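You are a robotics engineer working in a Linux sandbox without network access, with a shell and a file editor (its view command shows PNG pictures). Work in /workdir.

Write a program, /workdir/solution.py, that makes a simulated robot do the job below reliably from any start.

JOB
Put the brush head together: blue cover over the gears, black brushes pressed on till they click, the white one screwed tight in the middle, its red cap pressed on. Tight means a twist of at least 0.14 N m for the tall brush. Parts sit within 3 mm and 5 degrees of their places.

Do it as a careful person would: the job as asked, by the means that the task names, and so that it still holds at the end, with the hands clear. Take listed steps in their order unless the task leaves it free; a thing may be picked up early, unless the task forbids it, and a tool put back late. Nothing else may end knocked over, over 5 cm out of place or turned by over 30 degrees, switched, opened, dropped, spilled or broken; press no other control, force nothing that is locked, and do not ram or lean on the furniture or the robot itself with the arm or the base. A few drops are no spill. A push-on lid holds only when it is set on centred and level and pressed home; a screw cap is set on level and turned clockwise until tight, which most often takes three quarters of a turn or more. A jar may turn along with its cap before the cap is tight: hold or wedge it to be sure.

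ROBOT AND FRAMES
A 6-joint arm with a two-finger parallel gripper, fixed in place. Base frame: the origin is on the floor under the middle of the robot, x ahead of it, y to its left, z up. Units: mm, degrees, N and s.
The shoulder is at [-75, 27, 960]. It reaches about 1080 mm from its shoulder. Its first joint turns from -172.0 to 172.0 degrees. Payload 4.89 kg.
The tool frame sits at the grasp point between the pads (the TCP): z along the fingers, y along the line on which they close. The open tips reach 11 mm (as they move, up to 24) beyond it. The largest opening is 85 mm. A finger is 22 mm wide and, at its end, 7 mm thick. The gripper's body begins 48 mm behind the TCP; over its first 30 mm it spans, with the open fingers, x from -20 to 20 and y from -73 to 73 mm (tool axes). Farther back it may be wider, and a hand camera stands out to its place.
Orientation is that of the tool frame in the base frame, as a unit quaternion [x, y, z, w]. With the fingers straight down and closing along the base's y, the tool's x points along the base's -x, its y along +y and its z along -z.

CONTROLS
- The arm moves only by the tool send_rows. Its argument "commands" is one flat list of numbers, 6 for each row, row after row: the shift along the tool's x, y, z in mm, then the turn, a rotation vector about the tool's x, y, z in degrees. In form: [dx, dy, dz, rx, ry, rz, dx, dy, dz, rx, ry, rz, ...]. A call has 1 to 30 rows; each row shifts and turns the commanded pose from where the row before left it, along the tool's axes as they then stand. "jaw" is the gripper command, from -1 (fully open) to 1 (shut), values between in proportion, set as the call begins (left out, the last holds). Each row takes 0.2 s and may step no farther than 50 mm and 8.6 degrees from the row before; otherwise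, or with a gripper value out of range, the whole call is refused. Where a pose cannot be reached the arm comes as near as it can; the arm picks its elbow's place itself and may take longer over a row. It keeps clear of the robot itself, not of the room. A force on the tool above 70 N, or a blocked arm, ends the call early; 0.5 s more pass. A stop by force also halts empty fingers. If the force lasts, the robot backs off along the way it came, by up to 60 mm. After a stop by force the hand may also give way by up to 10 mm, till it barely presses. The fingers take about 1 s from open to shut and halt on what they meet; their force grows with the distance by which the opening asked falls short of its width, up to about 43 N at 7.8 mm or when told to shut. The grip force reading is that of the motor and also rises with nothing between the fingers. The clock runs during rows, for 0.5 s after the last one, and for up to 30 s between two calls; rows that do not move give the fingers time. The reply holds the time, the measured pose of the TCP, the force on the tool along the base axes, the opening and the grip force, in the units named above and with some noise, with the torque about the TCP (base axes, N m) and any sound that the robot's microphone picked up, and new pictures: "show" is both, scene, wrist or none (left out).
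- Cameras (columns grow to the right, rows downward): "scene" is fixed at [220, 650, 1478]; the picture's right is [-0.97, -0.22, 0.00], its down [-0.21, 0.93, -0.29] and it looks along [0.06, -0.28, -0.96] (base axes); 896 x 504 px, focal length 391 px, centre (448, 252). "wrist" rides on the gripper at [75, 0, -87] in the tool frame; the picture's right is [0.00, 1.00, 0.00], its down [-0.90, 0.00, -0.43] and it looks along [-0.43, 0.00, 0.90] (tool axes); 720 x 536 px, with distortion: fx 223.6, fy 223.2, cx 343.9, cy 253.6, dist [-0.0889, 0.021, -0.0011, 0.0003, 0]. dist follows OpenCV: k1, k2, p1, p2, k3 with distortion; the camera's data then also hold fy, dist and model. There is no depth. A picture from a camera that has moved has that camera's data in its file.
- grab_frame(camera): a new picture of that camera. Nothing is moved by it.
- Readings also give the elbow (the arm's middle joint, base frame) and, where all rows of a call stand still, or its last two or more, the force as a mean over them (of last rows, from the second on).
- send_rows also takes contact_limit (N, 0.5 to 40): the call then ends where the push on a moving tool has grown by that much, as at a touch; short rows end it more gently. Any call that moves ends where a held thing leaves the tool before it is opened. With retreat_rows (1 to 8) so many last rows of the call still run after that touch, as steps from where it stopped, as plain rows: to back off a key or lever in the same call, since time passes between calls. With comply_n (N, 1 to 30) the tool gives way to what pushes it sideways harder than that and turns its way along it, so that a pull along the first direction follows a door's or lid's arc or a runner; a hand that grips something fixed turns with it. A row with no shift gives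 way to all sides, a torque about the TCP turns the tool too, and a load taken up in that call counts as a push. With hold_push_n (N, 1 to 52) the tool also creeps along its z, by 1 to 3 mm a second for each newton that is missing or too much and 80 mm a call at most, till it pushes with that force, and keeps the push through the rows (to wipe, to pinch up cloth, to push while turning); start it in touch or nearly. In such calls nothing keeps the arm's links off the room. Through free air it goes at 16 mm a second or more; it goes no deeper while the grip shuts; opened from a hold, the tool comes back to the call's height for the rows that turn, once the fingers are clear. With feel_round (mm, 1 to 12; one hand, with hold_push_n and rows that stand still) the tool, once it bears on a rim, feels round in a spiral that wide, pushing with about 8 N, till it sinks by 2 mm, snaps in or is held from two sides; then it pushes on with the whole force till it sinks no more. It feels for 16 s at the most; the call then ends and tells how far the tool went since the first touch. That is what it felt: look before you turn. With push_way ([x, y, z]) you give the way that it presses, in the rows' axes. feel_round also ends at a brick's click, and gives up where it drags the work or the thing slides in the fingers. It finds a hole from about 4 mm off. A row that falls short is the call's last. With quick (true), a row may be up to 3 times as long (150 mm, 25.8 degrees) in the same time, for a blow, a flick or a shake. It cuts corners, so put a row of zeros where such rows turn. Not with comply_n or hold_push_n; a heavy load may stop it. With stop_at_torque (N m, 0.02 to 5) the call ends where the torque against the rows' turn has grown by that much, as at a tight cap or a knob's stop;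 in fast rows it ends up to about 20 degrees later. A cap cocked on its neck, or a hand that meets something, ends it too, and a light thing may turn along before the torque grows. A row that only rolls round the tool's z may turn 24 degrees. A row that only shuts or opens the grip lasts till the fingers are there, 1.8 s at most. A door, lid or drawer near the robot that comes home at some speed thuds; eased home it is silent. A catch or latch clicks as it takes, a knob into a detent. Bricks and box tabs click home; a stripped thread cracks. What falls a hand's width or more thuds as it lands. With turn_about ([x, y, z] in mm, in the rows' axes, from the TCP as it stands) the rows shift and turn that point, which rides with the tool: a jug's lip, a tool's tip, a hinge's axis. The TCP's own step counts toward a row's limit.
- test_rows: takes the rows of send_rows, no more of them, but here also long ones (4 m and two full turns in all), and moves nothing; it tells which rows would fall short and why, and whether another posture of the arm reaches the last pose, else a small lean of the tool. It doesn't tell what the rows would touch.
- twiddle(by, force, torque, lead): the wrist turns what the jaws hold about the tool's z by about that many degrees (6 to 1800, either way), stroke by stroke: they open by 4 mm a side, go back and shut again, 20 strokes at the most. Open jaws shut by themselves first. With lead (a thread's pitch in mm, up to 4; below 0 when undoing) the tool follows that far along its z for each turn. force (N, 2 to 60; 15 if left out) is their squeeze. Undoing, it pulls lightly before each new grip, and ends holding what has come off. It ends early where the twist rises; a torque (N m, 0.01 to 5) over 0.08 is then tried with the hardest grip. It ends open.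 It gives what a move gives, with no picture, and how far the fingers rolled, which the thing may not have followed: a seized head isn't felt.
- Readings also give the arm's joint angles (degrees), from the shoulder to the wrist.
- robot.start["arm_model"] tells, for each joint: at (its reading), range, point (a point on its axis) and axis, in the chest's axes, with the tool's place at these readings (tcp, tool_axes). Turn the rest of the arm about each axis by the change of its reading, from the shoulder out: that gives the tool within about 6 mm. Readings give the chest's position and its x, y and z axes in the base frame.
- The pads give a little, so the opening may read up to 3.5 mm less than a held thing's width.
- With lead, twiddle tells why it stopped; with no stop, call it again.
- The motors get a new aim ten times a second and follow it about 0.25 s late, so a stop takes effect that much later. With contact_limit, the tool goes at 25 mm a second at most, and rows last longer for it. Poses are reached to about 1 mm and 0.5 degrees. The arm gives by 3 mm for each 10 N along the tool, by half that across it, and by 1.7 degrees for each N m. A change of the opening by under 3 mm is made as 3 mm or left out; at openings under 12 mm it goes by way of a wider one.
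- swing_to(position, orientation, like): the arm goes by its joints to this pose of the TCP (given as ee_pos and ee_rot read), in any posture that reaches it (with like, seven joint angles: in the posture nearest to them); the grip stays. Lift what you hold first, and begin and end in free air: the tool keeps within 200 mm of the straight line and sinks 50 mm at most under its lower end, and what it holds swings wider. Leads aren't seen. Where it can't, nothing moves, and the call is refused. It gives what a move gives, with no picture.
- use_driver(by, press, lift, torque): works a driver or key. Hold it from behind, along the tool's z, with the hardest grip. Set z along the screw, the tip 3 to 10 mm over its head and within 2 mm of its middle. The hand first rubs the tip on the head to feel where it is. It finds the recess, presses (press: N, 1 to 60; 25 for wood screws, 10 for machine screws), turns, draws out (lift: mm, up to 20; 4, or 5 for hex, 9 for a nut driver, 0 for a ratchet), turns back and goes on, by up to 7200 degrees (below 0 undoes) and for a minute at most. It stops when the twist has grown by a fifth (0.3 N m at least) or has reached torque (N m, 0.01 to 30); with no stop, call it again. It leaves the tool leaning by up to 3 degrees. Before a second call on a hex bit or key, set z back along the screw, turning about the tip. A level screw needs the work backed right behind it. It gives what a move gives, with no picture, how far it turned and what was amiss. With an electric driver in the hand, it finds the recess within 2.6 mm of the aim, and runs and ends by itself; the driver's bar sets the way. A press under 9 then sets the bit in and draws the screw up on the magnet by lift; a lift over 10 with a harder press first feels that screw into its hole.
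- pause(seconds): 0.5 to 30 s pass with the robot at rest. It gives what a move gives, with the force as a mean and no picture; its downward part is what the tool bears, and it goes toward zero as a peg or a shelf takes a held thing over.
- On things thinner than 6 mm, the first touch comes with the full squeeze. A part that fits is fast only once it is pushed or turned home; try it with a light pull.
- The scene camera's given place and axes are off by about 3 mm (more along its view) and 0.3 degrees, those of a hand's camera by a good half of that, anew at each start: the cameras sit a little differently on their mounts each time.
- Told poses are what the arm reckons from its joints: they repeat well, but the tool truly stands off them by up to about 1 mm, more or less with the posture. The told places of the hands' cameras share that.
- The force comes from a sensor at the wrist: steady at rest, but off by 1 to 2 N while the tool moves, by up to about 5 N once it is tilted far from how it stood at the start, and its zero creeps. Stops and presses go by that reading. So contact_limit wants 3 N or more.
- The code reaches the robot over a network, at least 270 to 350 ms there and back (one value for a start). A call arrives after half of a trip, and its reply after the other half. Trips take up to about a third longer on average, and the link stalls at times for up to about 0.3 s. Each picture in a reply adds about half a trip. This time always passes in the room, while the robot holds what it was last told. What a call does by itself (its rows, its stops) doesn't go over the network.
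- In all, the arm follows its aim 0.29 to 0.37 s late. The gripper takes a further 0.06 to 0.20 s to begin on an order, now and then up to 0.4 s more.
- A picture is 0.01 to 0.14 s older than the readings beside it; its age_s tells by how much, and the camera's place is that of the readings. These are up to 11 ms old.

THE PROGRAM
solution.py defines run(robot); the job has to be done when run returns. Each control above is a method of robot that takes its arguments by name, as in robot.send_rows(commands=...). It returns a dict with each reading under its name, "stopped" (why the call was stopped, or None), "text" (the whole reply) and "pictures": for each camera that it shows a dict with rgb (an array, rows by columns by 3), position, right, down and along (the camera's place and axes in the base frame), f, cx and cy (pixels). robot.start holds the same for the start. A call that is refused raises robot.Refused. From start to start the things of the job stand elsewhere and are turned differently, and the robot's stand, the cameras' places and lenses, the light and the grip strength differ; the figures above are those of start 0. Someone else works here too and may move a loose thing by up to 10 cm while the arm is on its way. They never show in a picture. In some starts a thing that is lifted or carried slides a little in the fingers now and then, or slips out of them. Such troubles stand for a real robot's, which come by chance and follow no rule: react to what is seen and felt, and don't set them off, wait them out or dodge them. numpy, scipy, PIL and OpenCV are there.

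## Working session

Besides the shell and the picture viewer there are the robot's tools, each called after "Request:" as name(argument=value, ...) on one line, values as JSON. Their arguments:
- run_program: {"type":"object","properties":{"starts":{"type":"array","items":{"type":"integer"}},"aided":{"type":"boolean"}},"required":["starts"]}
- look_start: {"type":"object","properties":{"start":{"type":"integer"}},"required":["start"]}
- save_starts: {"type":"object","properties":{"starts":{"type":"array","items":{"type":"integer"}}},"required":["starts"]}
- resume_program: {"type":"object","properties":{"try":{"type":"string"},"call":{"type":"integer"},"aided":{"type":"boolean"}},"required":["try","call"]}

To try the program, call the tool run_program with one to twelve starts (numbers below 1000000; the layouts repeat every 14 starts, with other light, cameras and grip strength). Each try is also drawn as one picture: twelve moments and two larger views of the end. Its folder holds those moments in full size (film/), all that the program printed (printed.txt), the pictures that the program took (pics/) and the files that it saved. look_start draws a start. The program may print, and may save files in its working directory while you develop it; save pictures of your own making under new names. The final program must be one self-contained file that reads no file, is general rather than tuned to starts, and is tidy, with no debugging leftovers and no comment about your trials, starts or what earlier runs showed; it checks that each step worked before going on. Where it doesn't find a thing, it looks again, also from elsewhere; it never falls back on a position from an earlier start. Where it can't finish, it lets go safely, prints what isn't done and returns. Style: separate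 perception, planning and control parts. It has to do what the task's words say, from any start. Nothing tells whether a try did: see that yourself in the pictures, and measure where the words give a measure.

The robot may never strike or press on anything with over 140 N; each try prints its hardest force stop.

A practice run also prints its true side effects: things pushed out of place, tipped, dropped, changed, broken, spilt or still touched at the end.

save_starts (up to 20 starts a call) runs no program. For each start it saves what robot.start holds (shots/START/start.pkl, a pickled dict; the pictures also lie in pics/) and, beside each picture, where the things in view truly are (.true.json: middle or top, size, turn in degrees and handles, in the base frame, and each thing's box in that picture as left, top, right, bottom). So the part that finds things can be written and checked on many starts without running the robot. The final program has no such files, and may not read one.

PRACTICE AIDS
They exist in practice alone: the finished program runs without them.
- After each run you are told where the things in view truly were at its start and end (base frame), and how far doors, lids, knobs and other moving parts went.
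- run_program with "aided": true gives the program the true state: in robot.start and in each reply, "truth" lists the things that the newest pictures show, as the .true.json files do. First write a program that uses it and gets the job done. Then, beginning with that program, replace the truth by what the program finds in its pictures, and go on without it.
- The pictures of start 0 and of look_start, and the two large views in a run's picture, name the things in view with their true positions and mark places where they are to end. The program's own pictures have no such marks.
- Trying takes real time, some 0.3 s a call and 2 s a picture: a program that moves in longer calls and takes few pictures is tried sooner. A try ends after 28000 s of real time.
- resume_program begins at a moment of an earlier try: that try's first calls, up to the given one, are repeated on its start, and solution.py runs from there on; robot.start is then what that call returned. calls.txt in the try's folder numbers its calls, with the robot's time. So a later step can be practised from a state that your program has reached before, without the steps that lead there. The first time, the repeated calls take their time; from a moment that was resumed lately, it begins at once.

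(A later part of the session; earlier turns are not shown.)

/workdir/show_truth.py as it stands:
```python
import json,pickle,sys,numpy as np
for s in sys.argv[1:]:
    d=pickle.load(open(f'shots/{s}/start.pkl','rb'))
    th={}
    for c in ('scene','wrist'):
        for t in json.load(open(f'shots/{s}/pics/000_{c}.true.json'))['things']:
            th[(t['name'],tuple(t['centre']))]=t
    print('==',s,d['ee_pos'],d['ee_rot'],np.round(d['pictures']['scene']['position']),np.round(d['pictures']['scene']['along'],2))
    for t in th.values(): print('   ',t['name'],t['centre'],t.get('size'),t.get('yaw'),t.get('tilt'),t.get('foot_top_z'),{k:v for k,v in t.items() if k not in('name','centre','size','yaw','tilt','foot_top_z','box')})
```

```bash
cd /workdir; python3 show_truth.py 14 28 15 1001 500003; python3 -c "
import cv2,numpy as np
a=cv2.imread('shots/0/pics/000_scene.png')[130:450,190:490]
b=cv2.imread('shots/1/pics/000_scene.png')[310:500,290:660]
cv2.imwrite('pics/z0.png',cv2.resize(a,None,fx=4,fy=4,interpolation=cv2.INTER_CUBIC))
cv2.imwrite('pics/z1.png',cv2.resize(b,None,fx=4,fy=4,interpolation=cv2.INTER_CUBIC))
ims=[cv2.imread(f'shots/{s}/pics/000_wrist.png') for s in (1,3,7,11,13,5)]
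cv2.imwrite('pics/w.png',np.vstack([np.hstack(ims[i:i+2]) for i in (0,2,4)]))
"
```

```text
== 14 [494.7, 320.7, 1041.9] [-0.001, 1.0, 0.001, -0.001] [ 220.  650. 1318.] [ 0.26 -0.4  -0.88]
    brush drive [372.0, 692.0, 786.0] [164.0, 164.0, 72.0] -179.0 0 [750.0, 822.0] {}
    gear cover [450.0, 956.0, 775.0] [156.0, 156.0, 24.0] 77.0 7 [750.0, 801.0] {}
    short brush [583.0, 684.0, 777.0] [54.0, 54.0, 148.0] -1.0 90 [750.0, 804.0] {}
    short brush [381.0, 441.0, 785.0] [54.0, 54.0, 148.0] -152.0 100 [745.0, 824.0] {}
    short brush [331.0, 528.0, 777.0] [54.0, 54.0, 148.0] -125.0 90 [740.0, 814.0] {}
    short brush [606.0, 353.0, 777.0] [54.0, 54.0, 148.0] -106.0 90 [750.0, 804.0] {}
    tall brush [337.0, 356.0, 782.0] [56.0, 56.0, 196.0] 129.0 94 [736.0, 827.0] {}
    bumper cap [495.0, 600.0, 767.0] [30.0, 30.0, 24.0] -113.0 22 [748.0, 785.0] {}
    brush head brush board [470.0, 465.0, 762.0] [250.0, 170.0, 24.0] -90.0 0 [750.0, 774.0] {}
== 28 [175.1, 426.6, 1010.1] [0.0, 1.0, 0.0, 0.0] [ 400.  650. 1318.] [-0.1   0.02 -0.99]
    brush drive [372.0, 692.0, 786.0] [164.0, 164.0, 72.0] -179.0 0 [750.0, 822.0] {}
    gear cover [450.0, 956.0, 775.0] [156.0, 156.0, 24.0] 77.0 7 [750.0, 801.0] {}
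    short brush [583.0, 684.0, 777.0] [54.0, 54.0, 148.0] -1.0 90 [750.0, 804.0] {}
    short brush [381.0, 441.0, 785.0] [54.0, 54.0, 148.0] -152.0 100 [745.0, 824.0] {}
    short brush [331.0, 528.0, 777.0] [54.0, 54.0, 148.0] -125.0 90 [740.0, 814.0] {}
    short brush [606.0, 353.0, 777.0] [54.0, 54.0, 148.0] -106.0 90 [750.0, 804.0] {}
    tall brush [337.0, 356.0, 782.0] [56.0, 56.0, 196.0] 129.0 94 [736.0, 827.0] {}
    bumper cap [495.0, 600.0, 767.0] [30.0, 30.0, 24.0] -113.0 22 [748.0, 785.0] {}
    brush head brush board [470.0, 465.0, 762.0] [250.0, 170.0, 24.0] -90.0 0 [750.0, 774.0] {}
== 15 [331.3, 517.1, 1042.3] [0.001, 1.0, 0.0, 0.0] [ 400.  650. 1318.] [ 0.24 -0.18 -0.95]
    brush drive [553.0, 632.0, 786.0] [164.0, 164.0, 72.0] -90.0 0 [750.0, 822.0] {}
    gear cover [525.0, 917.0, 778.0] [156.0, 156.0, 24.0] 96.0 9 [750.0, 807.0] {}
    short brush [633.0, 522.0, 777.0] [54.0, 54.0, 148.0] 111.0 90 [743.0, 811.0] {}
    short brush [517.0, 307.0, 786.0] [54.0, 54.0, 148.0] -66.0 91 [758.0, 813.0] {}
    short brush [678.0, 391.0, 780.0] [54.0, 54.0, 148.0] 65.0 85 [736.0, 824.0] {}
    short brush [610.0, 216.0, 784.0] [54.0, 54.0, 148.0] -155.0 99 [744.0, 825.0] {}
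    tall brush [394.0, 448.0, 778.0] [56.0, 56.0, 196.0] -90.0 90 [750.0, 806.0] {}
    bumper cap [609.0, 303.0, 770.0] [30.0, 30.0, 24.0] -76.0 0 [758.0, 782.0] {}
    brush head brush board [544.0, 346.0, 762.0] [250.0, 170.0, 24.0] -91.0 0 [750.0, 774.0] {}
== 1001 [287.4, 358.5, 1059.7] [0.0, 1.0, 0.0, 0.0] [ 400.  650. 1318.] [ 0.02 -0.26 -0.96]
    brush drive [498.0, 607.0, 786.0] [164.0, 164.0, 72.0] -80.0 0 [750.0, 822.0] {}
    gear cover [425.0, 867.0, 778.0] [156.0, 156.0, 24.0] -4.0 9 [750.0, 806.0] {}
    short brush [477.0, 361.0, 784.0] [54.0, 54.0, 148.0] -150.0 90 [753.0, 816.0] {}
    short brush [390.0, 210.0, 780.0] [54.0, 54.0, 148.0] 26.0 84 [737.0, 824.0] {}
    short brush [611.0, 287.0, 777.0] [54.0, 54.0, 148.0] 166.0 90 [750.0, 804.0] {}
    short brush [315.0, 285.0, 777.0] [54.0, 54.0, 148.0] -152.0 90 [747.0, 807.0] {}
    tall brush [604.0, 449.0, 782.0] [56.0, 56.0, 196.0] 67.0 86 [737.0, 827.0] {}
    bumper cap [558.0, 199.0, 762.0] [30.0, 30.0, 24.0] -108.0 0 [750.0, 774.0] {}
    brush head brush board [470.0, 365.0, 762.0] [250.0, 170.0, 24.0] -90.0 0 [750.0, 774.0] {}
== 500003 [631.9, 57.5, 1073.4] [0.0, 1.0, 0.0, 0.001] [ 400. -650. 1478.] [ 0.59  0.43 -0.68]
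    brush drive [498.0, 607.0, 786.0] [164.0, 164.0, 72.0] -80.0 0 [750.0, 822.0] {}
    gear cover [425.0, 867.0, 778.0] [156.0, 156.0, 24.0] -4.0 9 [750.0, 806.0] {}
    short brush [477.0, 361.0, 784.0] [54.0, 54.0, 148.0] -150.0 90 [753.0, 816.0] {}
    short brush [390.0, 210.0, 780.0] [54.0, 54.0, 148.0] 26.0 84 [737.0, 824.0] {}
    short brush [611.0, 287.0, 777.0] [54.0, 54.0, 148.0] 166.0 90 [750.0, 804.0] {}
    short brush [315.0, 285.0, 777.0] [54.0, 54.0, 148.0] -152.0 90 [747.0, 807.0] {}
    tall brush [604.0, 447.0, 782.0] [56.0, 56.0, 196.0] 66.0 86 [736.0, 828.0] {}
    bumper cap [558.0, 199.0, 762.0] [30.0, 30.0, 24.0] -108.0 0 [750.0, 774.0] {}
    cutlery burnisher power switch [830.0, 9.0, 935.0] None None None None {'handles': [[830.0, 0.0, 935.0]], 'moves': 'turns', 'axis': [0.0, 1.0, 0.0], 'pivot': [830.0, 20.0, 935.0], 'now': 90.0, 'shut_open': [0.0, 90.0]}
    cutlery burnisher lid [980.0, 242.0, 1107.0] None None None None {'handles': [[980.0, 55.0, 1148.0]], 'moves': 'turns', 'axis': [-1.0, 0.0, 0.0], 'pivot': [980.0, 470.0, 1112.0], 'now': -0.0, 'shut_open': [0.0, 83.0]}
```

View /workdir/pics/z0.png

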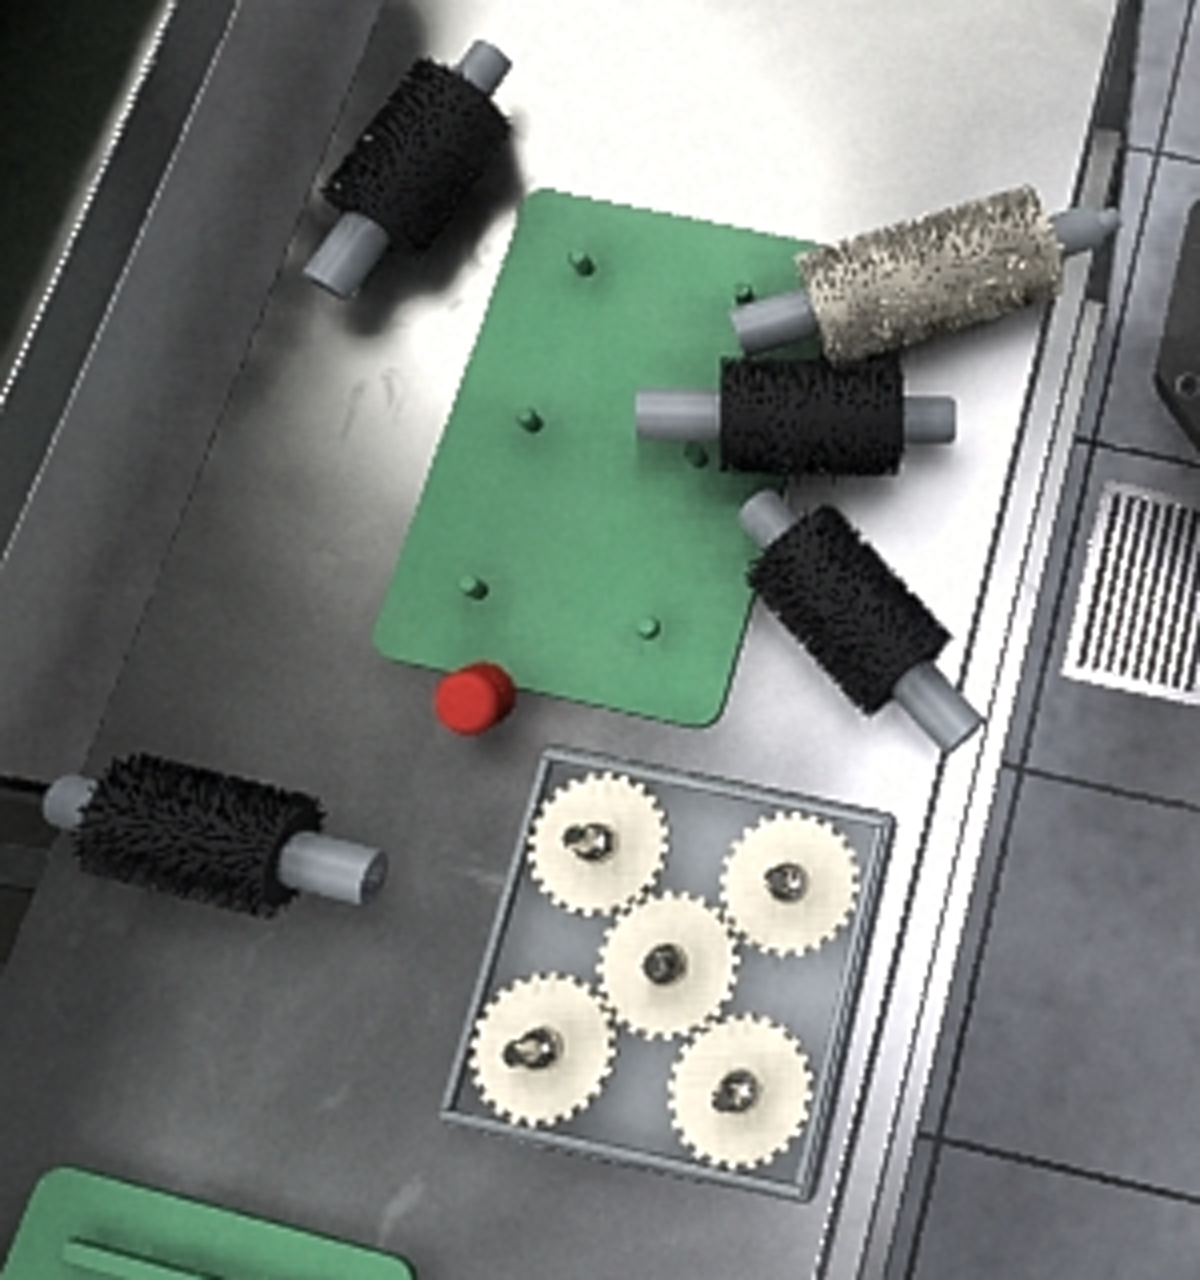

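View /workdir/pics/z1.png

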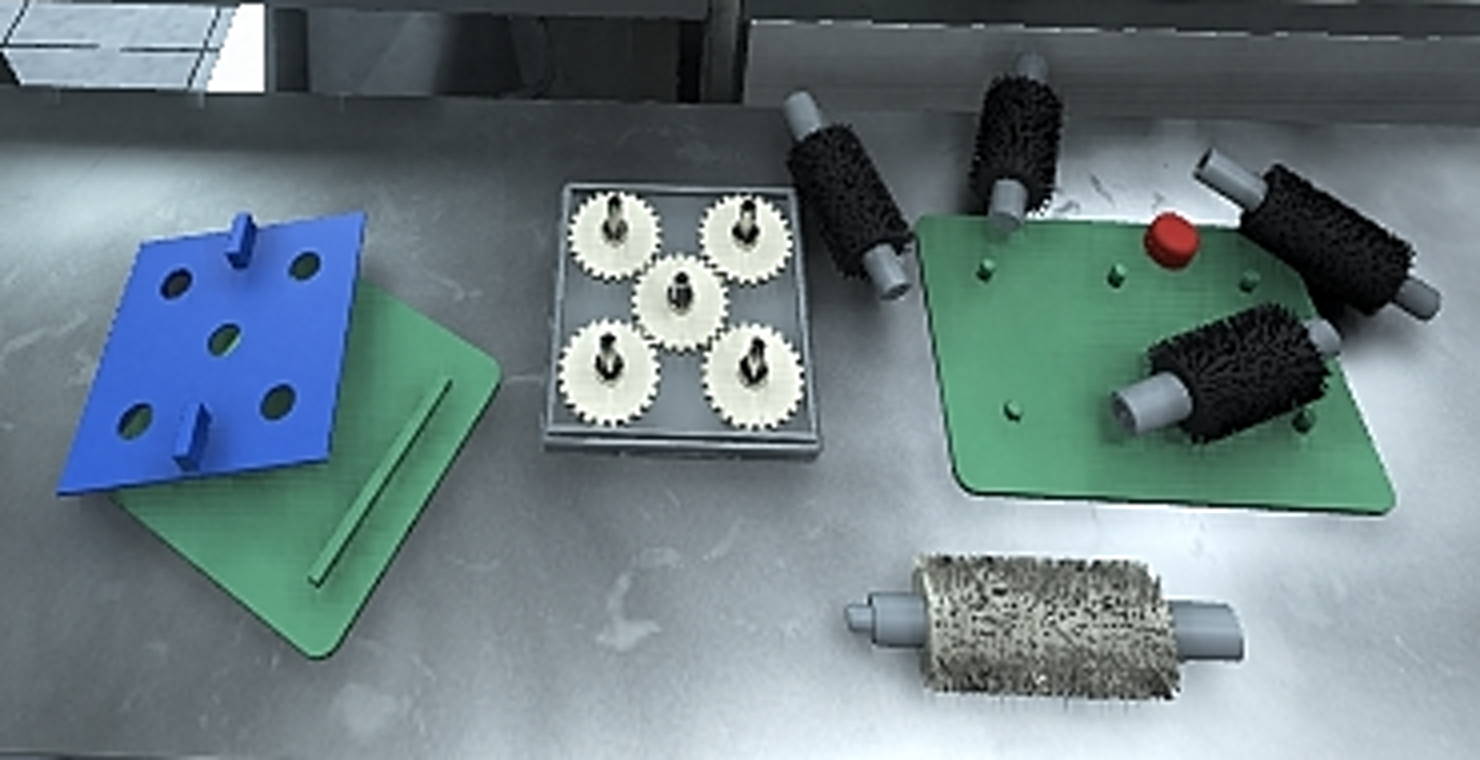

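View /workdir/pics/w.png

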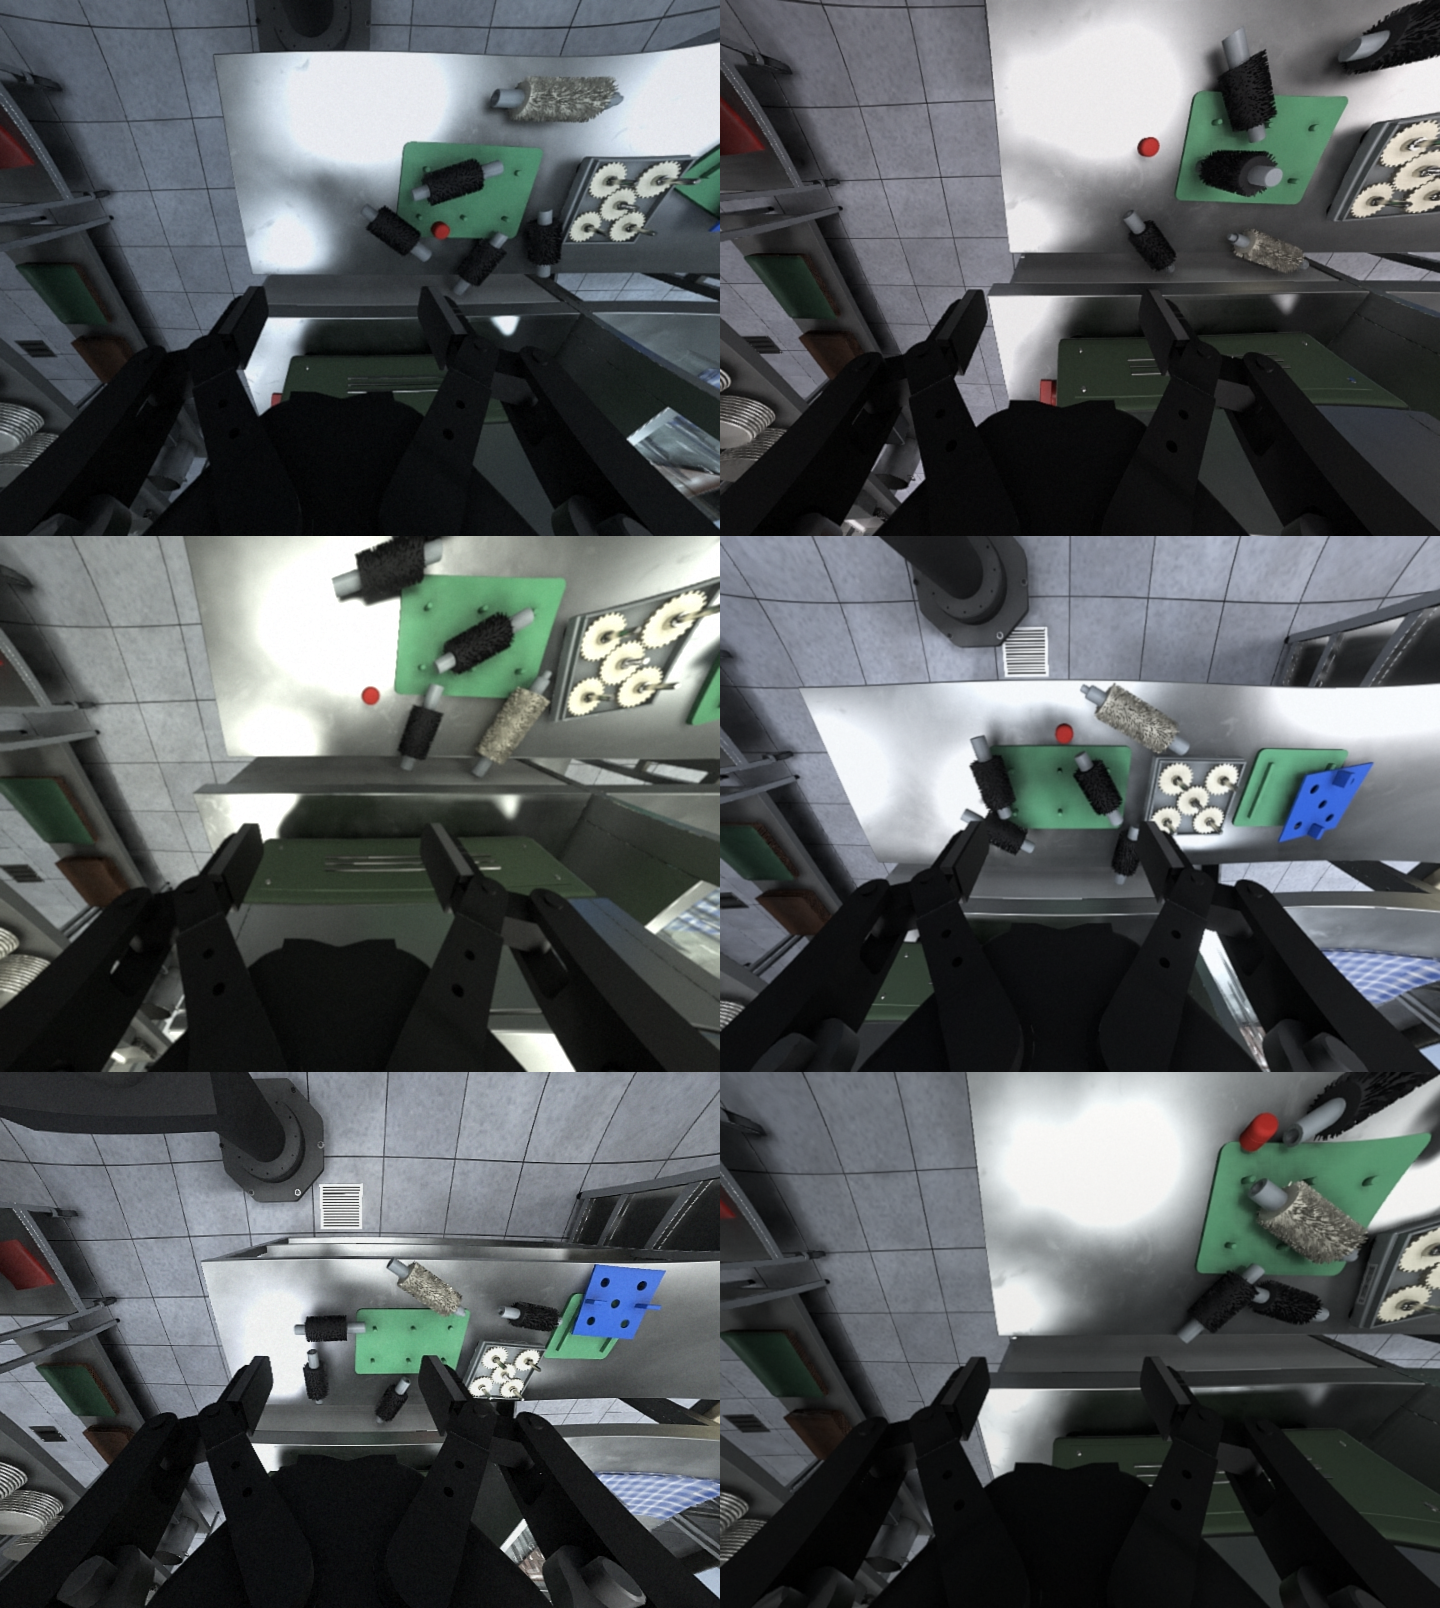

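```bash
cd /workdir; python3 -c "
import pickle,numpy as np
for s in [0,1,2,3,4,5,6,7,8,9,10,11,12,13,14,15,28,1001,500003]:
    d=pickle.load(open(f'shots/{s}/start.pkl','rb'))
    m=d['arm_model']; w=d['pictures']['wrist']
    P=np.array(m['point']);A=np.array(m['axis'])
    print(s,d['chest position'],m['at'],P[0],np.round(np.array(m['tcp'])+d['chest position']-d['ee_pos'],1), np.round(w['position']-d['ee_pos'],1),w['along'],w['f'],w['cx'],w['cy'],w['dist'][:2])
print(m['range'])
"
```

```text
0 [0.1, 0.0, 959.9] [78.69, 0.52, 0.0, 98.07, 98.56, 89.99, 78.68] [60.  0.  0.] [0.  0.1 0. ] [-75.6   0.1  87.1] [ 0.4298  0.0011 -0.9029] 223.6 343.9 253.6 [-0.0889  0.021 ]
1 [-0.1, 0.1, 960.2] [-1.48, -0.28, 0.0, 100.46, 100.18, 90.01, -1.49] [60.  0.  0.] [-0.1 -0.2  0.1] [-75.4  -0.1  86.9] [ 4.307e-01 -4.000e-04 -9.025e-01] 223.6 343.9 253.6 [-0.0889  0.021 ]
2 [0.2, -0.1, 960.2] [-3.14, -1.1, 0.0, 98.24, 97.19, 90.0, -3.12] [60.  0.  0.] [ 0.3 -0.4  0.2] [-75.2   0.1  86.9] [ 0.4298 -0.0013 -0.9029] 223.6 343.9 253.6 [-0.0889  0.021 ]
3 [-0.1, 0.0, 960.0] [-6.3, -0.21, 0.0, 101.56, 101.34, 90.04, -6.3] [60.  0.  0.] [-0.2  0.1  0. ] [-74.7   0.4  87.1] [ 0.4312 -0.0017 -0.9022] 223.6 343.9 253.6 [-0.0889  0.021 ]
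4 [-0.1, -0.1, 960.0] [-12.58, 0.04, 0.0, 102.83, 102.84, 89.97, -12.55] [60.  0.  0.] [-0.3 -0.1  0.1] [-75.9   0.   87. ] [ 0.4306 -0.0021 -0.9026] 223.6 343.9 253.6 [-0.0889  0.021 ]
5 [0.1, 0.1, 959.9] [-11.24, 2.02, 0.0, 108.44, 110.57, 89.95, -11.2] [60.  0.  0.] [ 0.3  0.1 -0.1] [-75.3   0.5  86.8] [ 4.328e-01  4.000e-04 -9.015e-01] 223.6 343.9 253.6 [-0.0889  0.021 ]
6 [-0.2, -0.0, 960.1] [61.87, -3.47, 0.0, 104.66, 101.22, 89.98, 61.87] [60.  0.  0.] [-0.1  0.   0.1] [-74.9  -0.6  86.9] [ 0.431   0.0019 -0.9024] 223.6 343.9 253.6 [-0.0889  0.021 ]
7 [0.1, -0.1, 960.0] [1.9, 9.54, 0.0, 88.0, 97.57, 89.99, 1.91] [60.  0.  0.] [-0.1  0.   0.1] [-75.7   0.2  87. ] [ 0.4309  0.0015 -0.9023] 223.6 343.9 253.6 [-0.0889  0.021 ]
8 [-0.0, -0.0, 959.9] [-11.23, -0.62, 0.0, 99.64, 99.12, 90.02, -11.09] [60.  0.  0.] [-0.1  0.  -0.1] [-75.    0.9  86.7] [ 0.4312 -0.0019 -0.9022] 223.6 343.9 253.6 [-0.0889  0.021 ]
9 [-0.2, 0.0, 959.9] [62.3, 12.18, 0.0, 82.41, 94.66, 89.99, 62.31] [60.  0.  0.] [ 0.  -0.1 -0.1] [-74.4  -0.2  87. ] [ 0.43   -0.     -0.9029] 223.6 343.9 253.6 [-0.0889  0.021 ]
10 [-0.0, -0.0, 959.9] [69.52, -6.9, 0.0, 117.09, 110.35, 89.97, 69.53] [60.  0.  0.] [ 0.   0.  -0.1] [-75.5   0.   86.7] [ 0.4307  0.0039 -0.9025] 223.6 343.9 253.6 [-0.0889  0.021 ]
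11 [0.1, -0.1, 960.1] [28.33, 7.36, 0.0, 97.07, 104.38, 89.99, 28.34] [60.  0.  0.] [ 0.1 -0.1  0. ] [-75.1  -0.8  86.8] [ 4.288e-01 -3.000e-04 -9.035e-01] 223.6 343.9 253.6 [-0.0889  0.021 ]
12 [0.1, 0.0, 960.0] [72.71, -6.05, 0.0, 105.35, 99.36, 89.99, 72.64] [60.  0.  0.] [ 0.1 -0.1  0. ] [-75.4   0.3  86.7] [ 4.302e-01  8.000e-04 -9.027e-01] 223.6 343.9 253.6 [-0.0889  0.021 ]
13 [-0.1, -0.1, 960.0] [26.59, -7.59, 0.0, 102.41, 94.81, 90.01, 26.61] [60.  0.  0.] [ 0.  -0.2  0. ] [-74.5   0.   87. ] [ 4.297e-01 -1.000e-04 -9.030e-01] 223.6 343.9 253.6 [-0.0889  0.021 ]
14 [-0.1, 0.0, 960.0] [22.0, 5.96, 0.0, 98.62, 104.54, 89.9, 21.9] [60.  0.  0.] [0.1 0.  0. ] [-74.2  -0.3  87. ] [ 4.292e-01 -1.000e-04 -9.033e-01] 223.6 343.9 253.6 [-0.0889  0.021 ]
15 [0.1, 0.3, 960.1] [49.08, 11.83, 0.0, 91.68, 103.53, 90.05, 49.16] [60.  0.  0.] [0.  0.3 0.1] [-74.7   0.3  86.9] [ 4.299e-01 -9.000e-04 -9.029e-01] 223.6 343.9 253.6 [-0.0889  0.021 ]
28 [0.0, -0.1, 960.2] [57.26, -6.58, 0.0, 115.96, 109.41, 89.99, 57.23] [60.  0.  0.] [0.  0.1 0.3] [-75.2  -0.6  86.9] [ 0.4303  0.0011 -0.9026] 223.6 343.9 253.6 [-0.0889  0.021 ]
1001 [-0.1, 0.2, 959.8] [39.24, -11.1, 0.0, 112.18, 101.11, 90.02, 39.27] [60.  0.  0.] [-0.1  0.3 -0.2] [-74.4   0.   86.7] [ 0.4306 -0.0017 -0.9026] 223.6 343.9 253.6 [-0.0889  0.021 ]
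500003 [0.1, 0.1, 959.9] [-7.74, 9.71, 0.0, 89.62, 99.43, 89.97, -7.75] [60.  0.  0.] [0.1 0.2 0. ] [-75.    0.5  86.8] [ 0.4319  0.0016 -0.9019] 223.6 343.9 253.6 [-0.0889  0.021 ]
[[-170.0, 170.0], [-95.0, 112.0], [0.0, 0.0], [2.0, 164.0], [-66.0, 273.0], [-170.0, 170.0], [-175.0, 175.0]]
```

Request:
look_start(start=3)

```text
clock: 0.0
ee_pos: [554.6, 79.9, 1065.8]
ee_rot: [0.0, 1.0, 0.0, 0.0]
force: [0.0, 0.0, 0.1]
wrist_torque: [-0.01, 0.0, 0.0]
opening: 85.2
grip_force: 0.0
joint angles: [-6.3, -0.2, 0.0, 101.6, 101.3, 90.0, -6.3]
elbow: [58.9, 6.9, 1385.0]
chest position: [-0.1, 0.0, 960.0]
chest axes: [[1.0, 0.0, 0.0], [0.0, 1.0, 0.0], [0.0, 0.0, 1.0]]
pictures: runs/003_start3/pics/000_scene.png, runs/003_start3/pics/000_wrist.png
```

View /workdir/runs/003_start3/pics/000_scene.png

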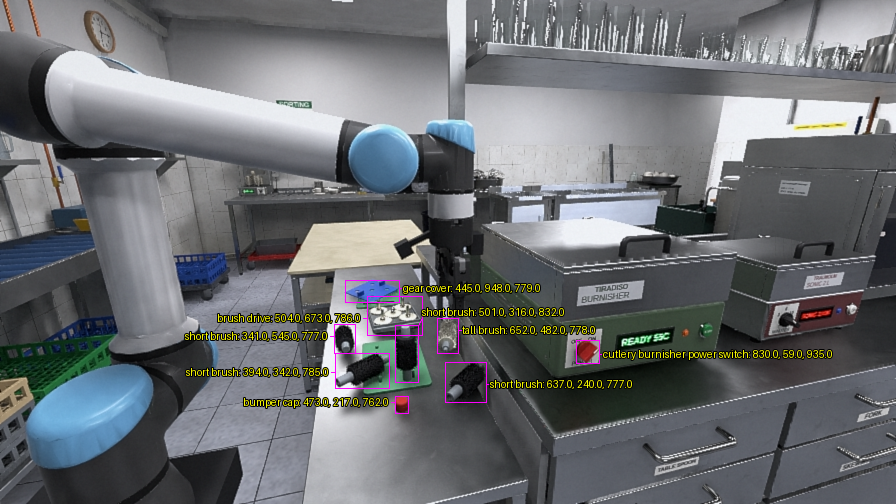

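```bash
cd /workdir; python3 -c "
import cv2,numpy as np
a=cv2.imread('shots/3/pics/000_scene.png')[100:460,280:640]
cv2.imwrite('pics/z0.png',cv2.resize(a,None,fx=3.5,fy=3.5,interpolation=cv2.INTER_CUBIC))
"
```

```text
(no output)
```

View /workdir/pics/z0.png

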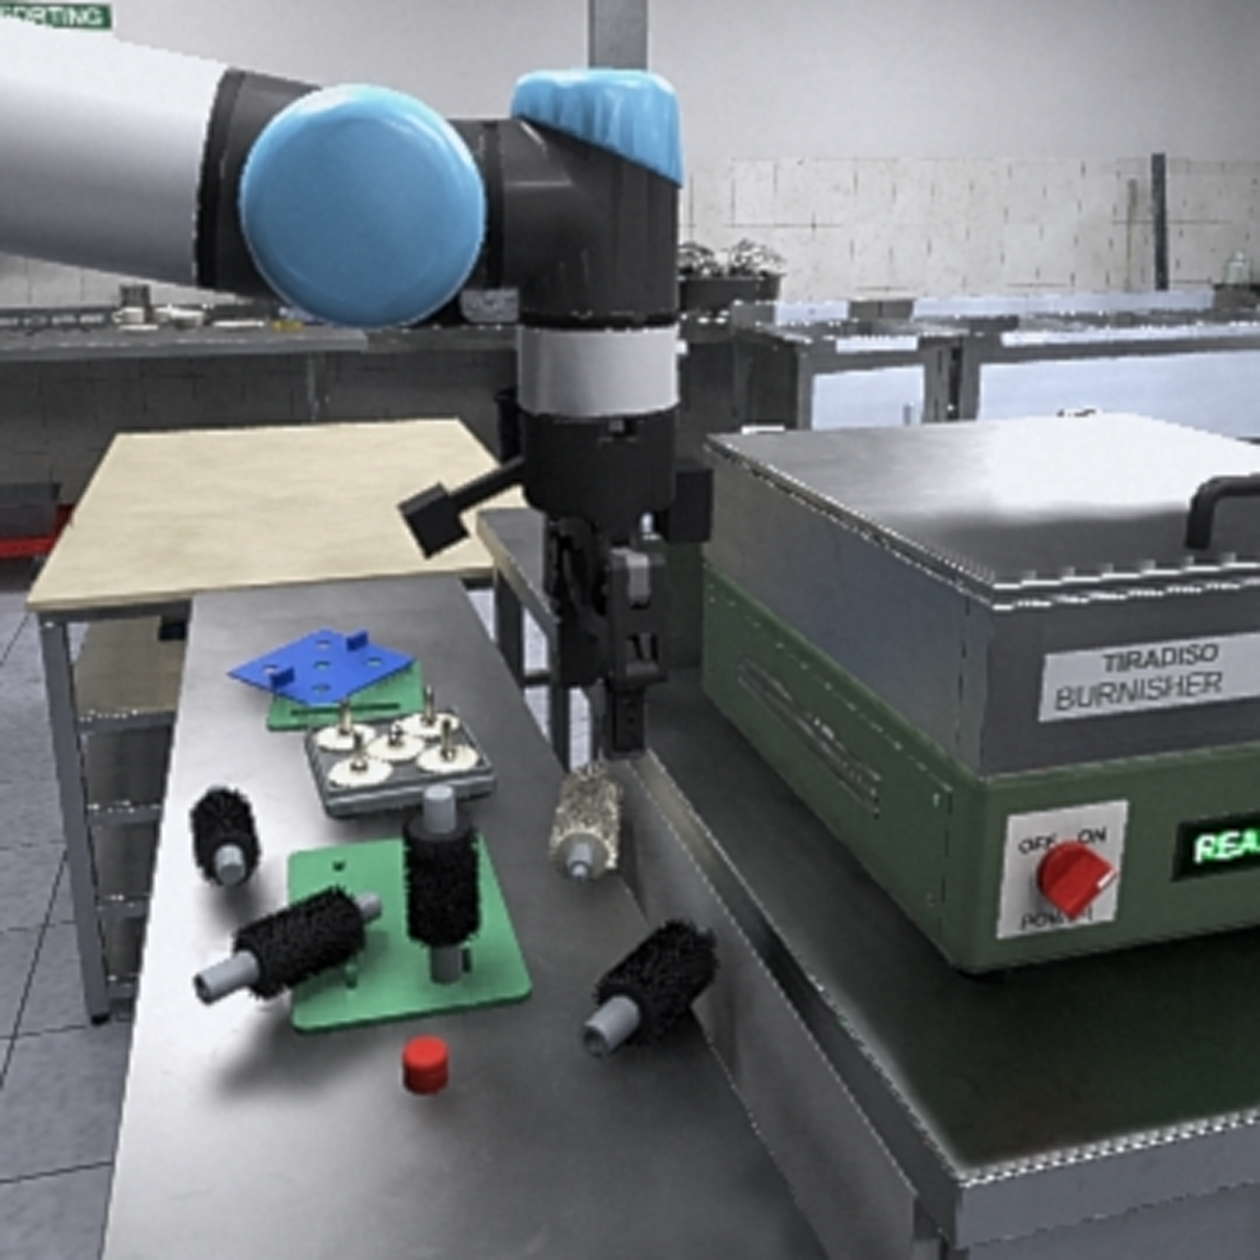

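```bash
mkdir -p /workdir/dev && cd /workdir/dev && cat > base0.py <<'E'
import numpy as np, cv2, pickle, time
from scipy.spatial.transform import Rotation as Rot
Z=np.array([0,0,1.])
def unit(v):
    v=np.asarray(v,float); return v/np.linalg.norm(v)
def rot(axis,deg): return Rot.from_rotvec(unit(axis)*np.radians(deg)).as_matrix()
def fk(q):
    q1,q2,q3,q4,q5,q6=np.radians(q)
    er=np.array([np.cos(q1),np.sin(q1),0]); et=np.array([-np.sin(q1),np.cos(q1),0])
    b=np.array([60,0,960.])
    el=b+425*(np.sin(q2)*er+np.cos(q2)*Z)
    w1=el+392*(np.sin(q2+q3)*er+np.cos(q2+q3)*Z)
    ph=q2+q3-q4
    d=np.cos(ph)*er-np.sin(ph)*Z
    n=np.cross(et,d)
    w3=w1+134*et+100*d
    z=np.sin(q5)*n+np.cos(q5)*et
    x0=-d; y0=np.cross(z,x0)
    x=np.cos(q6)*x0+np.sin(q6)*y0
    return w3+242.1*z,np.column_stack([x,np.cross(z,x),z])
def ik(p,R):
    z=R[:,2]; w=p-242.1*z-np.array([60,0,960.])
    rho=np.hypot(w[0],w[1])
    q1=np.arctan2(w[1],w[0])-np.arcsin(134/rho)
    er=np.array([np.cos(q1),np.sin(q1),0]); et=np.array([-np.sin(q1),np.cos(q1),0])
    q5=np.arccos(z@et)
    d=unit(np.cross(z,et))
    ph=np.arctan2(-d[2],d@er)
    w1=w-100*d; r,h=w1@er,w1[2]
    c=(r*r+h*h-425**2-392**2)/(2*425*392)
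    if abs(c)>1: return None
    q3=np.arccos(c); q2=np.arctan2(r,h)-np.arctan2(392*np.sin(q3),425+392*c)
    x0=-d; y0=np.cross(z,x0)
    return np.degrees([q1,q2,q3,q2+q3-ph,q5,np.arctan2(R[:,0]@y0,R[:,0]@x0)])
def frame(z,x):
    z=unit(z); x=unit(np.asarray(x,float)-z*(np.asarray(x,float)@z)); return np.column_stack([x,np.cross(z,x),z])
class Arm:
    def __init__(s,robot):
        s.r=robot; s.take(robot.start); s.log=[]
    def take(s,o):
        s.o=o; s.p=np.array(o['ee_pos'],float); s.R=Rot.from_quat(o['ee_rot']).as_matrix()
        s.q=np.delete(np.array(o['joint angles'],float),2); return o
    def rows(s,poses):
        p,R=s.p,s.R; out=[]
        for p2,R2 in poses:
            out.append(np.r_[R.T@(p2-p),np.degrees(Rot.from_matrix(R.T@R2).as_rotvec())]); p,R=p2,R2
        return out
    def send(s,rows,**k):
        for i in range(0,len(rows),30):
            o=s.take(s.r.send_rows(commands=[float(v) for v in np.ravel(rows[i:i+30])],**k))
            if o['stopped']: print('STOP',o['stopped']); break
        return o
    def line(s,p,R=None,step=40,still=0,**k):
        p=np.array(p,float); R=s.R if R is None else R
        rv=Rot.from_matrix(s.R.T@R).as_rotvec()
        n=int(max(np.linalg.norm(p-s.p)/step,np.degrees(np.linalg.norm(rv))/8))+1
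        return s.send(s.rows([(s.p+(p-s.p)*t,s.R@Rot.from_rotvec(rv*t).as_matrix()) for t in np.arange(1,n+1)/n])+[np.zeros(6)]*still,**k)
    def joint(s,p,R,**k):
        q=ik(np.array(p,float),R); q0=ik(s.p,s.R); q0[5]+=360*round((s.q[5]-q0[5])/360)
        n=2
        while True:
            rows=s.rows([fk(q0+(q-q0)*t) for t in np.arange(1,n+1)/n]); a=np.array(rows)
            if np.linalg.norm(a[:,:3],axis=1).max()<48 and np.linalg.norm(a[:,3:],axis=1).max()<8.4: break
            n+=1
        return s.send(rows,**k)
    def snap(s,name,cam='wrist'):
        o=s.r.grab_frame(camera=cam); pic=o['pictures'][cam]
        pickle.dump(dict(pic=pic,p=s.p,R=s.R,truth=o.get('truth'),keys=list(o.keys())),open(name+'.pkl','wb'))
        return pic
def look(target,dist,az,el):
    "camera at azimuth az, elevation el from target; tool placed with the camera on the outer/lower side"
    a,e=np.radians([az,el]); v=np.array([np.cos(a)*np.cos(e),np.sin(a)*np.cos(e),np.sin(e)])
    h=np.array([np.cos(a),np.sin(a),0]); y=np.cross(h,Z)
    C=frame(-v,h*np.sin(e)-Z*np.cos(e))
    R=C@rot([0,1,0],25.5+18)
    return np.array(target)+dist*v-R@np.array([75,0,-87.]),R
E
cd .. && python3 - <<'E'
import sys; sys.path.insert(0,'dev')
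from base0 import *
for s in [0,1,5,9,13]:
    d=pickle.load(open(f'shots/{s}/start.pkl','rb'))
    q=np.delete(d['arm_model']['at'],2); p,R=fk(q)
    print(np.round(p-d['ee_pos'],1),np.round(Rot.from_matrix(R).as_quat(),3),np.round(ik(p,R)-q,3))
    m=d['arm_model']; P=np.array(m['point']); A=np.array(m['axis'])
    q2=q+np.array([10,20,-15,30,25,-40]); T=np.eye(3); t=np.zeros(3)
    pt=np.array(m['tcp']); RR=np.array(m['tool_axes']).T
    for j,jj in reversed(list(enumerate([0,1,3,4,5,6]))):
        Q=rot(A[jj],q2[j]-q[j]); pt=P[jj]+Q@(pt-P[jj]); RR=Q@RR
    p,R=fk(q2); print('   ',np.round(p-pt-[0,0,960],1),np.round(np.abs(R-RR).max(),4))
E
```

```text
[-0.1  0.1  0.1] [-0.  1. -0. -0.] [ 0. -0.  0.  0.  0.  0.]
    [0. 0. 0.] 0.0001
[ 0.1 -0.4 -0.1] [-0.  1. -0. -0.] [-0. -0.  0.  0.  0. -0.]
    [ 0.1 -0.1  0. ] 0.0001
[0.2 0.  0. ] [0.    1.    0.    0.001] [-0. -0.  0. -0.  0. -0.]
    [0.1 0.1 0. ] 0.0
[ 0.3 -0.1 -0. ] [0.    1.    0.001 0.   ] [-0.  0. -0.  0.  0.  0.]
    [ 0.2 -0.   0. ] 0.0001
[ 0.  -0.1 -0.1] [ 0.  1. -0. -0.] [ 0.  0.  0.  0.  0. -0.]
    [-0.   0.  -0.1] 0.0001
```

```bash
cd /workdir && cat >> dev/base0.py <<'E'
def look(target,dist,az,el,x=None):
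    a,e=np.radians([az,el]); v=np.array([np.cos(a)*np.cos(e),np.sin(a)*np.cos(e),np.sin(e)])
    R=frame(-v,np.array([np.cos(a),np.sin(a),0])*np.sin(e)-Z*np.cos(e) if x is None else x)
    return np.array(target)+dist*v-R@np.array([75,0,-87.]),R
E
cat dev/base0.py > solution.py; cat >> solution.py <<'E'
def run(robot):
    A=Arm(robot)
    print(robot.start.keys()); print(robot.start.get('truth'))
    D=frame(-Z,[-1,0,0])
    views=[('top',look([553,632,800],150,180,90)),
           ('obl',look([553,632,800],170,200,60)),
           ('low',look([553,632,810],150,225,40,x=Z)),
           ('cover',look([525,917,790],260,240,55)),
           ('cover2',look([525,900,790],170,245,50,x=Z)),
           ('tall',look([394,448,778],200,180,90)),
           ('tallend',look([394,350,778],160,270,45,x=Z)),
           ('cap',look([609,303,770],150,180,90)),
           ]
    for n,(p,R) in views:
        up=p+[0,0,120]
        print(n,np.round(p),ik(p,R),ik(up,R))
        if ik(p,R) is None: continue
        if ik(up,R) is None: up=p-120*R[:,2]
        A.joint(up,R); o=A.line(p,R,still=2); print(np.round(A.p-p,2),o['text'])
        A.snap(n); A.snap(n+'_s','scene')
        A.line(up,R)
E
python3 - <<'E'
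import sys; sys.path.insert(0,'dev')
from base0 import *
for n,(p,R) in [('top',look([553,632,800],150,180,90)),
           ('obl',look([553,632,800],170,200,60)),
           ('low',look([553,632,810],150,225,40,x=Z)),
           ('cover',look([525,917,790],260,240,55)),
           ('cover2',look([525,900,790],170,245,50,x=Z)),
           ('tall',look([394,448,778],200,180,90)),
           ('tallend',look([394,350,778],160,270,45,x=Z)),
           ('cap',look([609,303,770],150,180,90)),]:
    print(n,np.round(p),ik(p,R))
E
```

```text
top [628. 632. 863.] [ 38.97967059  57.05527176  45.62194435 102.6772161   90.
  38.97967059]
obl [575. 640. 909.] [ 45.44815878  41.96786059  79.25142209 148.7537797  102.40655896
  22.397122  ]
low [485. 564. 793.] [ 40.98559953  48.10899358 113.34580622 211.38547988  86.92583149
 177.41711344]
cover [506. 884. 975.] [ 54.70502116  60.70804401  36.92673055 132.51973901  86.96582812
  -4.34145496]
cover2 [478. 800. 805.] [ 51.51208887  58.15003576  72.75019263 170.11317917  81.37748299
 169.58859767]
tall [469. 448. 891.] [ 34.84387359  22.98370389 100.8328133  123.81651719  90.
  34.84387359]
tallend [394. 245. 777.] [-10.53957452  22.12740737 149.60785484 161.3696164   45.9586731
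  75.25849565]
cap [684. 303. 833.] [ 14.762064    37.37309405  87.23625505 124.6093491   90.
  14.762064  ]
```

```bash
cd /workdir && cat dev/base0.py > solution.py; cat >> solution.py <<'E'
def run(robot):
    A=Arm(robot)
    print(robot.start.keys()); print(robot.start.get('truth'))
    views=[('top',look([553,632,800],150,180,90)),
           ('obl',look([553,632,800],140,200,60)),
           ('low',look([553,632,810],130,190,35)),
           ('cover',look([525,917,790],240,240,55)),
           ('cover2',look([525,900,790],170,235,35)),
           ('tall',look([394,448,778],180,180,90)),
           ('tallend',look([394,350,778],120,270,40)),
           ('cap',look([609,303,770],190,180,90)),
           ]
    for n,(p,R) in views:
        up=p+[0,0,100]
        print(n,np.round(p),ik(p,R),ik(up,R))
        if ik(p,R) is None: continue
        if ik(up,R) is None: up=p-100*R[:,2]
        A.joint(up,R); o=A.line(p,R,still=2); print(np.round(A.p-p,2),o['text'])
        A.snap(n); A.snap(n+'_s','scene')
        A.line(up,R)
E
```

```text
(no output)
```

Request:
run_program(starts=[1], aided=true)

```text
start 1: the program ran to its end; ended at 65 s after 40 calls; force stops 0; side effects: none; picture: runs/004_start1/film.png
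truly, at the start (base frame, mm): brush drive middle [553.0, 632.0, 786.0], turned -90.0 degrees; gear cover middle [525.0, 917.0, 778.0], turned 96.0 degrees; short brush middle [634.0, 520.0, 777.0], turned 111.0 degrees; short brush middle [517.0, 307.0, 786.0], turned -66.0 degrees; short brush middle [678.0, 391.0, 780.0], turned 65.0 degrees; short brush middle [610.0, 216.0, 784.0], turned -155.0 degrees; tall brush middle [394.0, 448.0, 778.0], turned -90.0 degrees; bumper cap middle [609.0, 303.0, 770.0], turned -76.0 degrees; cutlery burnisher power switch middle [880.0, 9.0, 935.0], turned to 90.0 degrees (shut 0.0, open 90.0); brush head brush board middle [544.0, 346.0, 762.0], turned -91.0 degrees
truly, at the end (base frame, mm): brush drive middle [553.0, 632.0, 786.0], turned -90.0 degrees; gear cover middle [525.0, 917.0, 778.0], turned 96.0 degrees; short brush middle [634.0, 520.0, 777.0], turned 111.0 degrees; short brush middle [517.0, 307.0, 786.0], turned -66.0 degrees; short brush middle [678.0, 391.0, 780.0], turned 65.0 degrees; short brush middle [610.0, 216.0, 784.0], turned -155.0 degrees; tall brush middle [394.0, 448.0, 778.0], turned -90.0 degrees; bumper cap middle [609.0, 303.0, 770.0], turned -76.0 degrees; brush head brush board middle [544.0, 346.0, 762.0], turned -91.0 degrees; cutlery burnisher lid middle [1030.0, 242.0, 1107.0], turned to -0.0 degrees (shut 0.0, open 83.0)
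truly, parts that move: cutlery burnisher power switch turns from 0 (shut) to 90 (open) degrees: 90 at the start, 90 to 90 on the way, 90 at the end; cutlery burnisher lid turns from 0 (shut) to 83 (open) degrees: -0 at the start, -0 to -0 on the way, -0 at the end
95e+02
 9.00789326e+01 5.52692273e-02] [5.50963589e+01 5.68820533e+01 5.34514766e+01 1.65333492e+02
 9.00789326e+01 5.52692273e-02]
[ 0.02 -0.14 -0.14] clock: 35.5
ee_pos: [510.7, 879.4, 898.9]
ee_rot: [-0.41, 0.787, 0.214, 0.408]
force: [-1.5, -0.2, 0.7]
mean force: [-1.19, -0.1, 0.46]
wrist_torque: [-0.03, -0.1, -0.24]
opening: 85.2
grip_force: 0.0
joint angles: [55.1, 63.8, 0.0, 55.4, 174.2, 90.0, 0.1]
elbow: [273.0, 316.9, 1147.9]
joints allow a turn about the tool's z of: [170.0, -170.0]
chest position: [-0.1, 0.1, 960.2]
chest axes: [[1.0, 0.0, 0.0], [0.0, 1.0, 0.0], [0.0, 0.0, 1.0]]
tall [469. 448. 871.] [ 34.84387359  24.56854195 101.97727243 126.54581439  90.
  34.84387359] [ 34.84387359  17.82423924  94.91138542 112.73562466  90.
  34.84387359]
[-0.2  0.2 -0.2] clock: 44.0
ee_pos: [468.8, 448.2, 870.8]
ee_rot: [-0.001, 1.0, 0.0, -0.001]
force: [-0.4, 0.1, 0.5]
mean force: [-0.08, 0.04, 0.2]
wrist_torque: [-0.01, -0.05, 0.01]
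opening: 85.2
grip_force: 0.1
joint angles: [34.8, 24.6, 0.0, 101.9, 126.5, 89.9, 34.7]
elbow: [201.0, 107.0, 1346.1]
joints allow a turn about the tool's z of: [140.0, -210.0]
chest position: [-0.1, 0.1, 960.2]
chest axes: [[1.0, 0.0, 0.0], [0.0, 1.0, 0.0], [0.0, 0.0, 1.0]]
tallend [394. 373. 857.] [  8.82653305  17.95272437 142.76561554 171.08133396  40.80197709
 -76.41888836] [  8.82653305  -0.34243495 138.20801308 148.22857218  40.80197709
 -76.41888836]
[-0.3   0.27  0.43] clock: 52.9
ee_pos: [393.7, 373.2, 857.1]
ee_rot: [-0.639, 0.643, 0.299, 0.299]
force: [-1.0, 0.4, 1.6]
mean force: [-0.54, 0.71, 1.24]
wrist_torque: [-0.2, -0.09, -0.21]
opening: 85.2
grip_force: 0.0
joint angles: [8.9, 17.9, 0.0, 142.8, 171.3, 40.8, -76.0]
elbow: [188.0, 27.0, 1364.2]
joints allow a turn about the tool's z of: [250.0, -90.0]
chest position: [-0.1, 0.1, 960.2]
chest axes: [[1.0, 0.0, 0.0], [0.0, 1.0, 0.0], [0.0, 0.0, 1.0]]
cap [684. 303. 873.] [ 14.762064    34.49031459  85.37379994 119.86411452  90.
  14.762064  ] [ 14.762064    29.04103964  78.24284775 107.28388739  90.
  14.762064  ]
[-0.5  0.4 -0.1] clock: 61.5
ee_pos: [683.5, 303.4, 872.9]
ee_rot: [-0.002, 1.0, 0.003, 0.001]
force: [0.1, 0.0, 0.5]
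mean force: [0.14, 0.18, 0.18]
wrist_torque: [-0.01, 0.01, 0.0]
opening: 85.2
grip_force: 0.0
joint angles: [14.7, 34.4, 0.0, 85.7, 120.2, 89.6, 14.4]
elbow: [290.1, 68.0, 1311.1]
joints allow a turn about the tool's z of: [160.0, -190.0]
chest position: [-0.1, 0.1, 960.2]
chest axes: [[1.0, 0.0, 0.0], [0.0, 1.0, 0.0], [0.0, 0.0, 1.0]]
```

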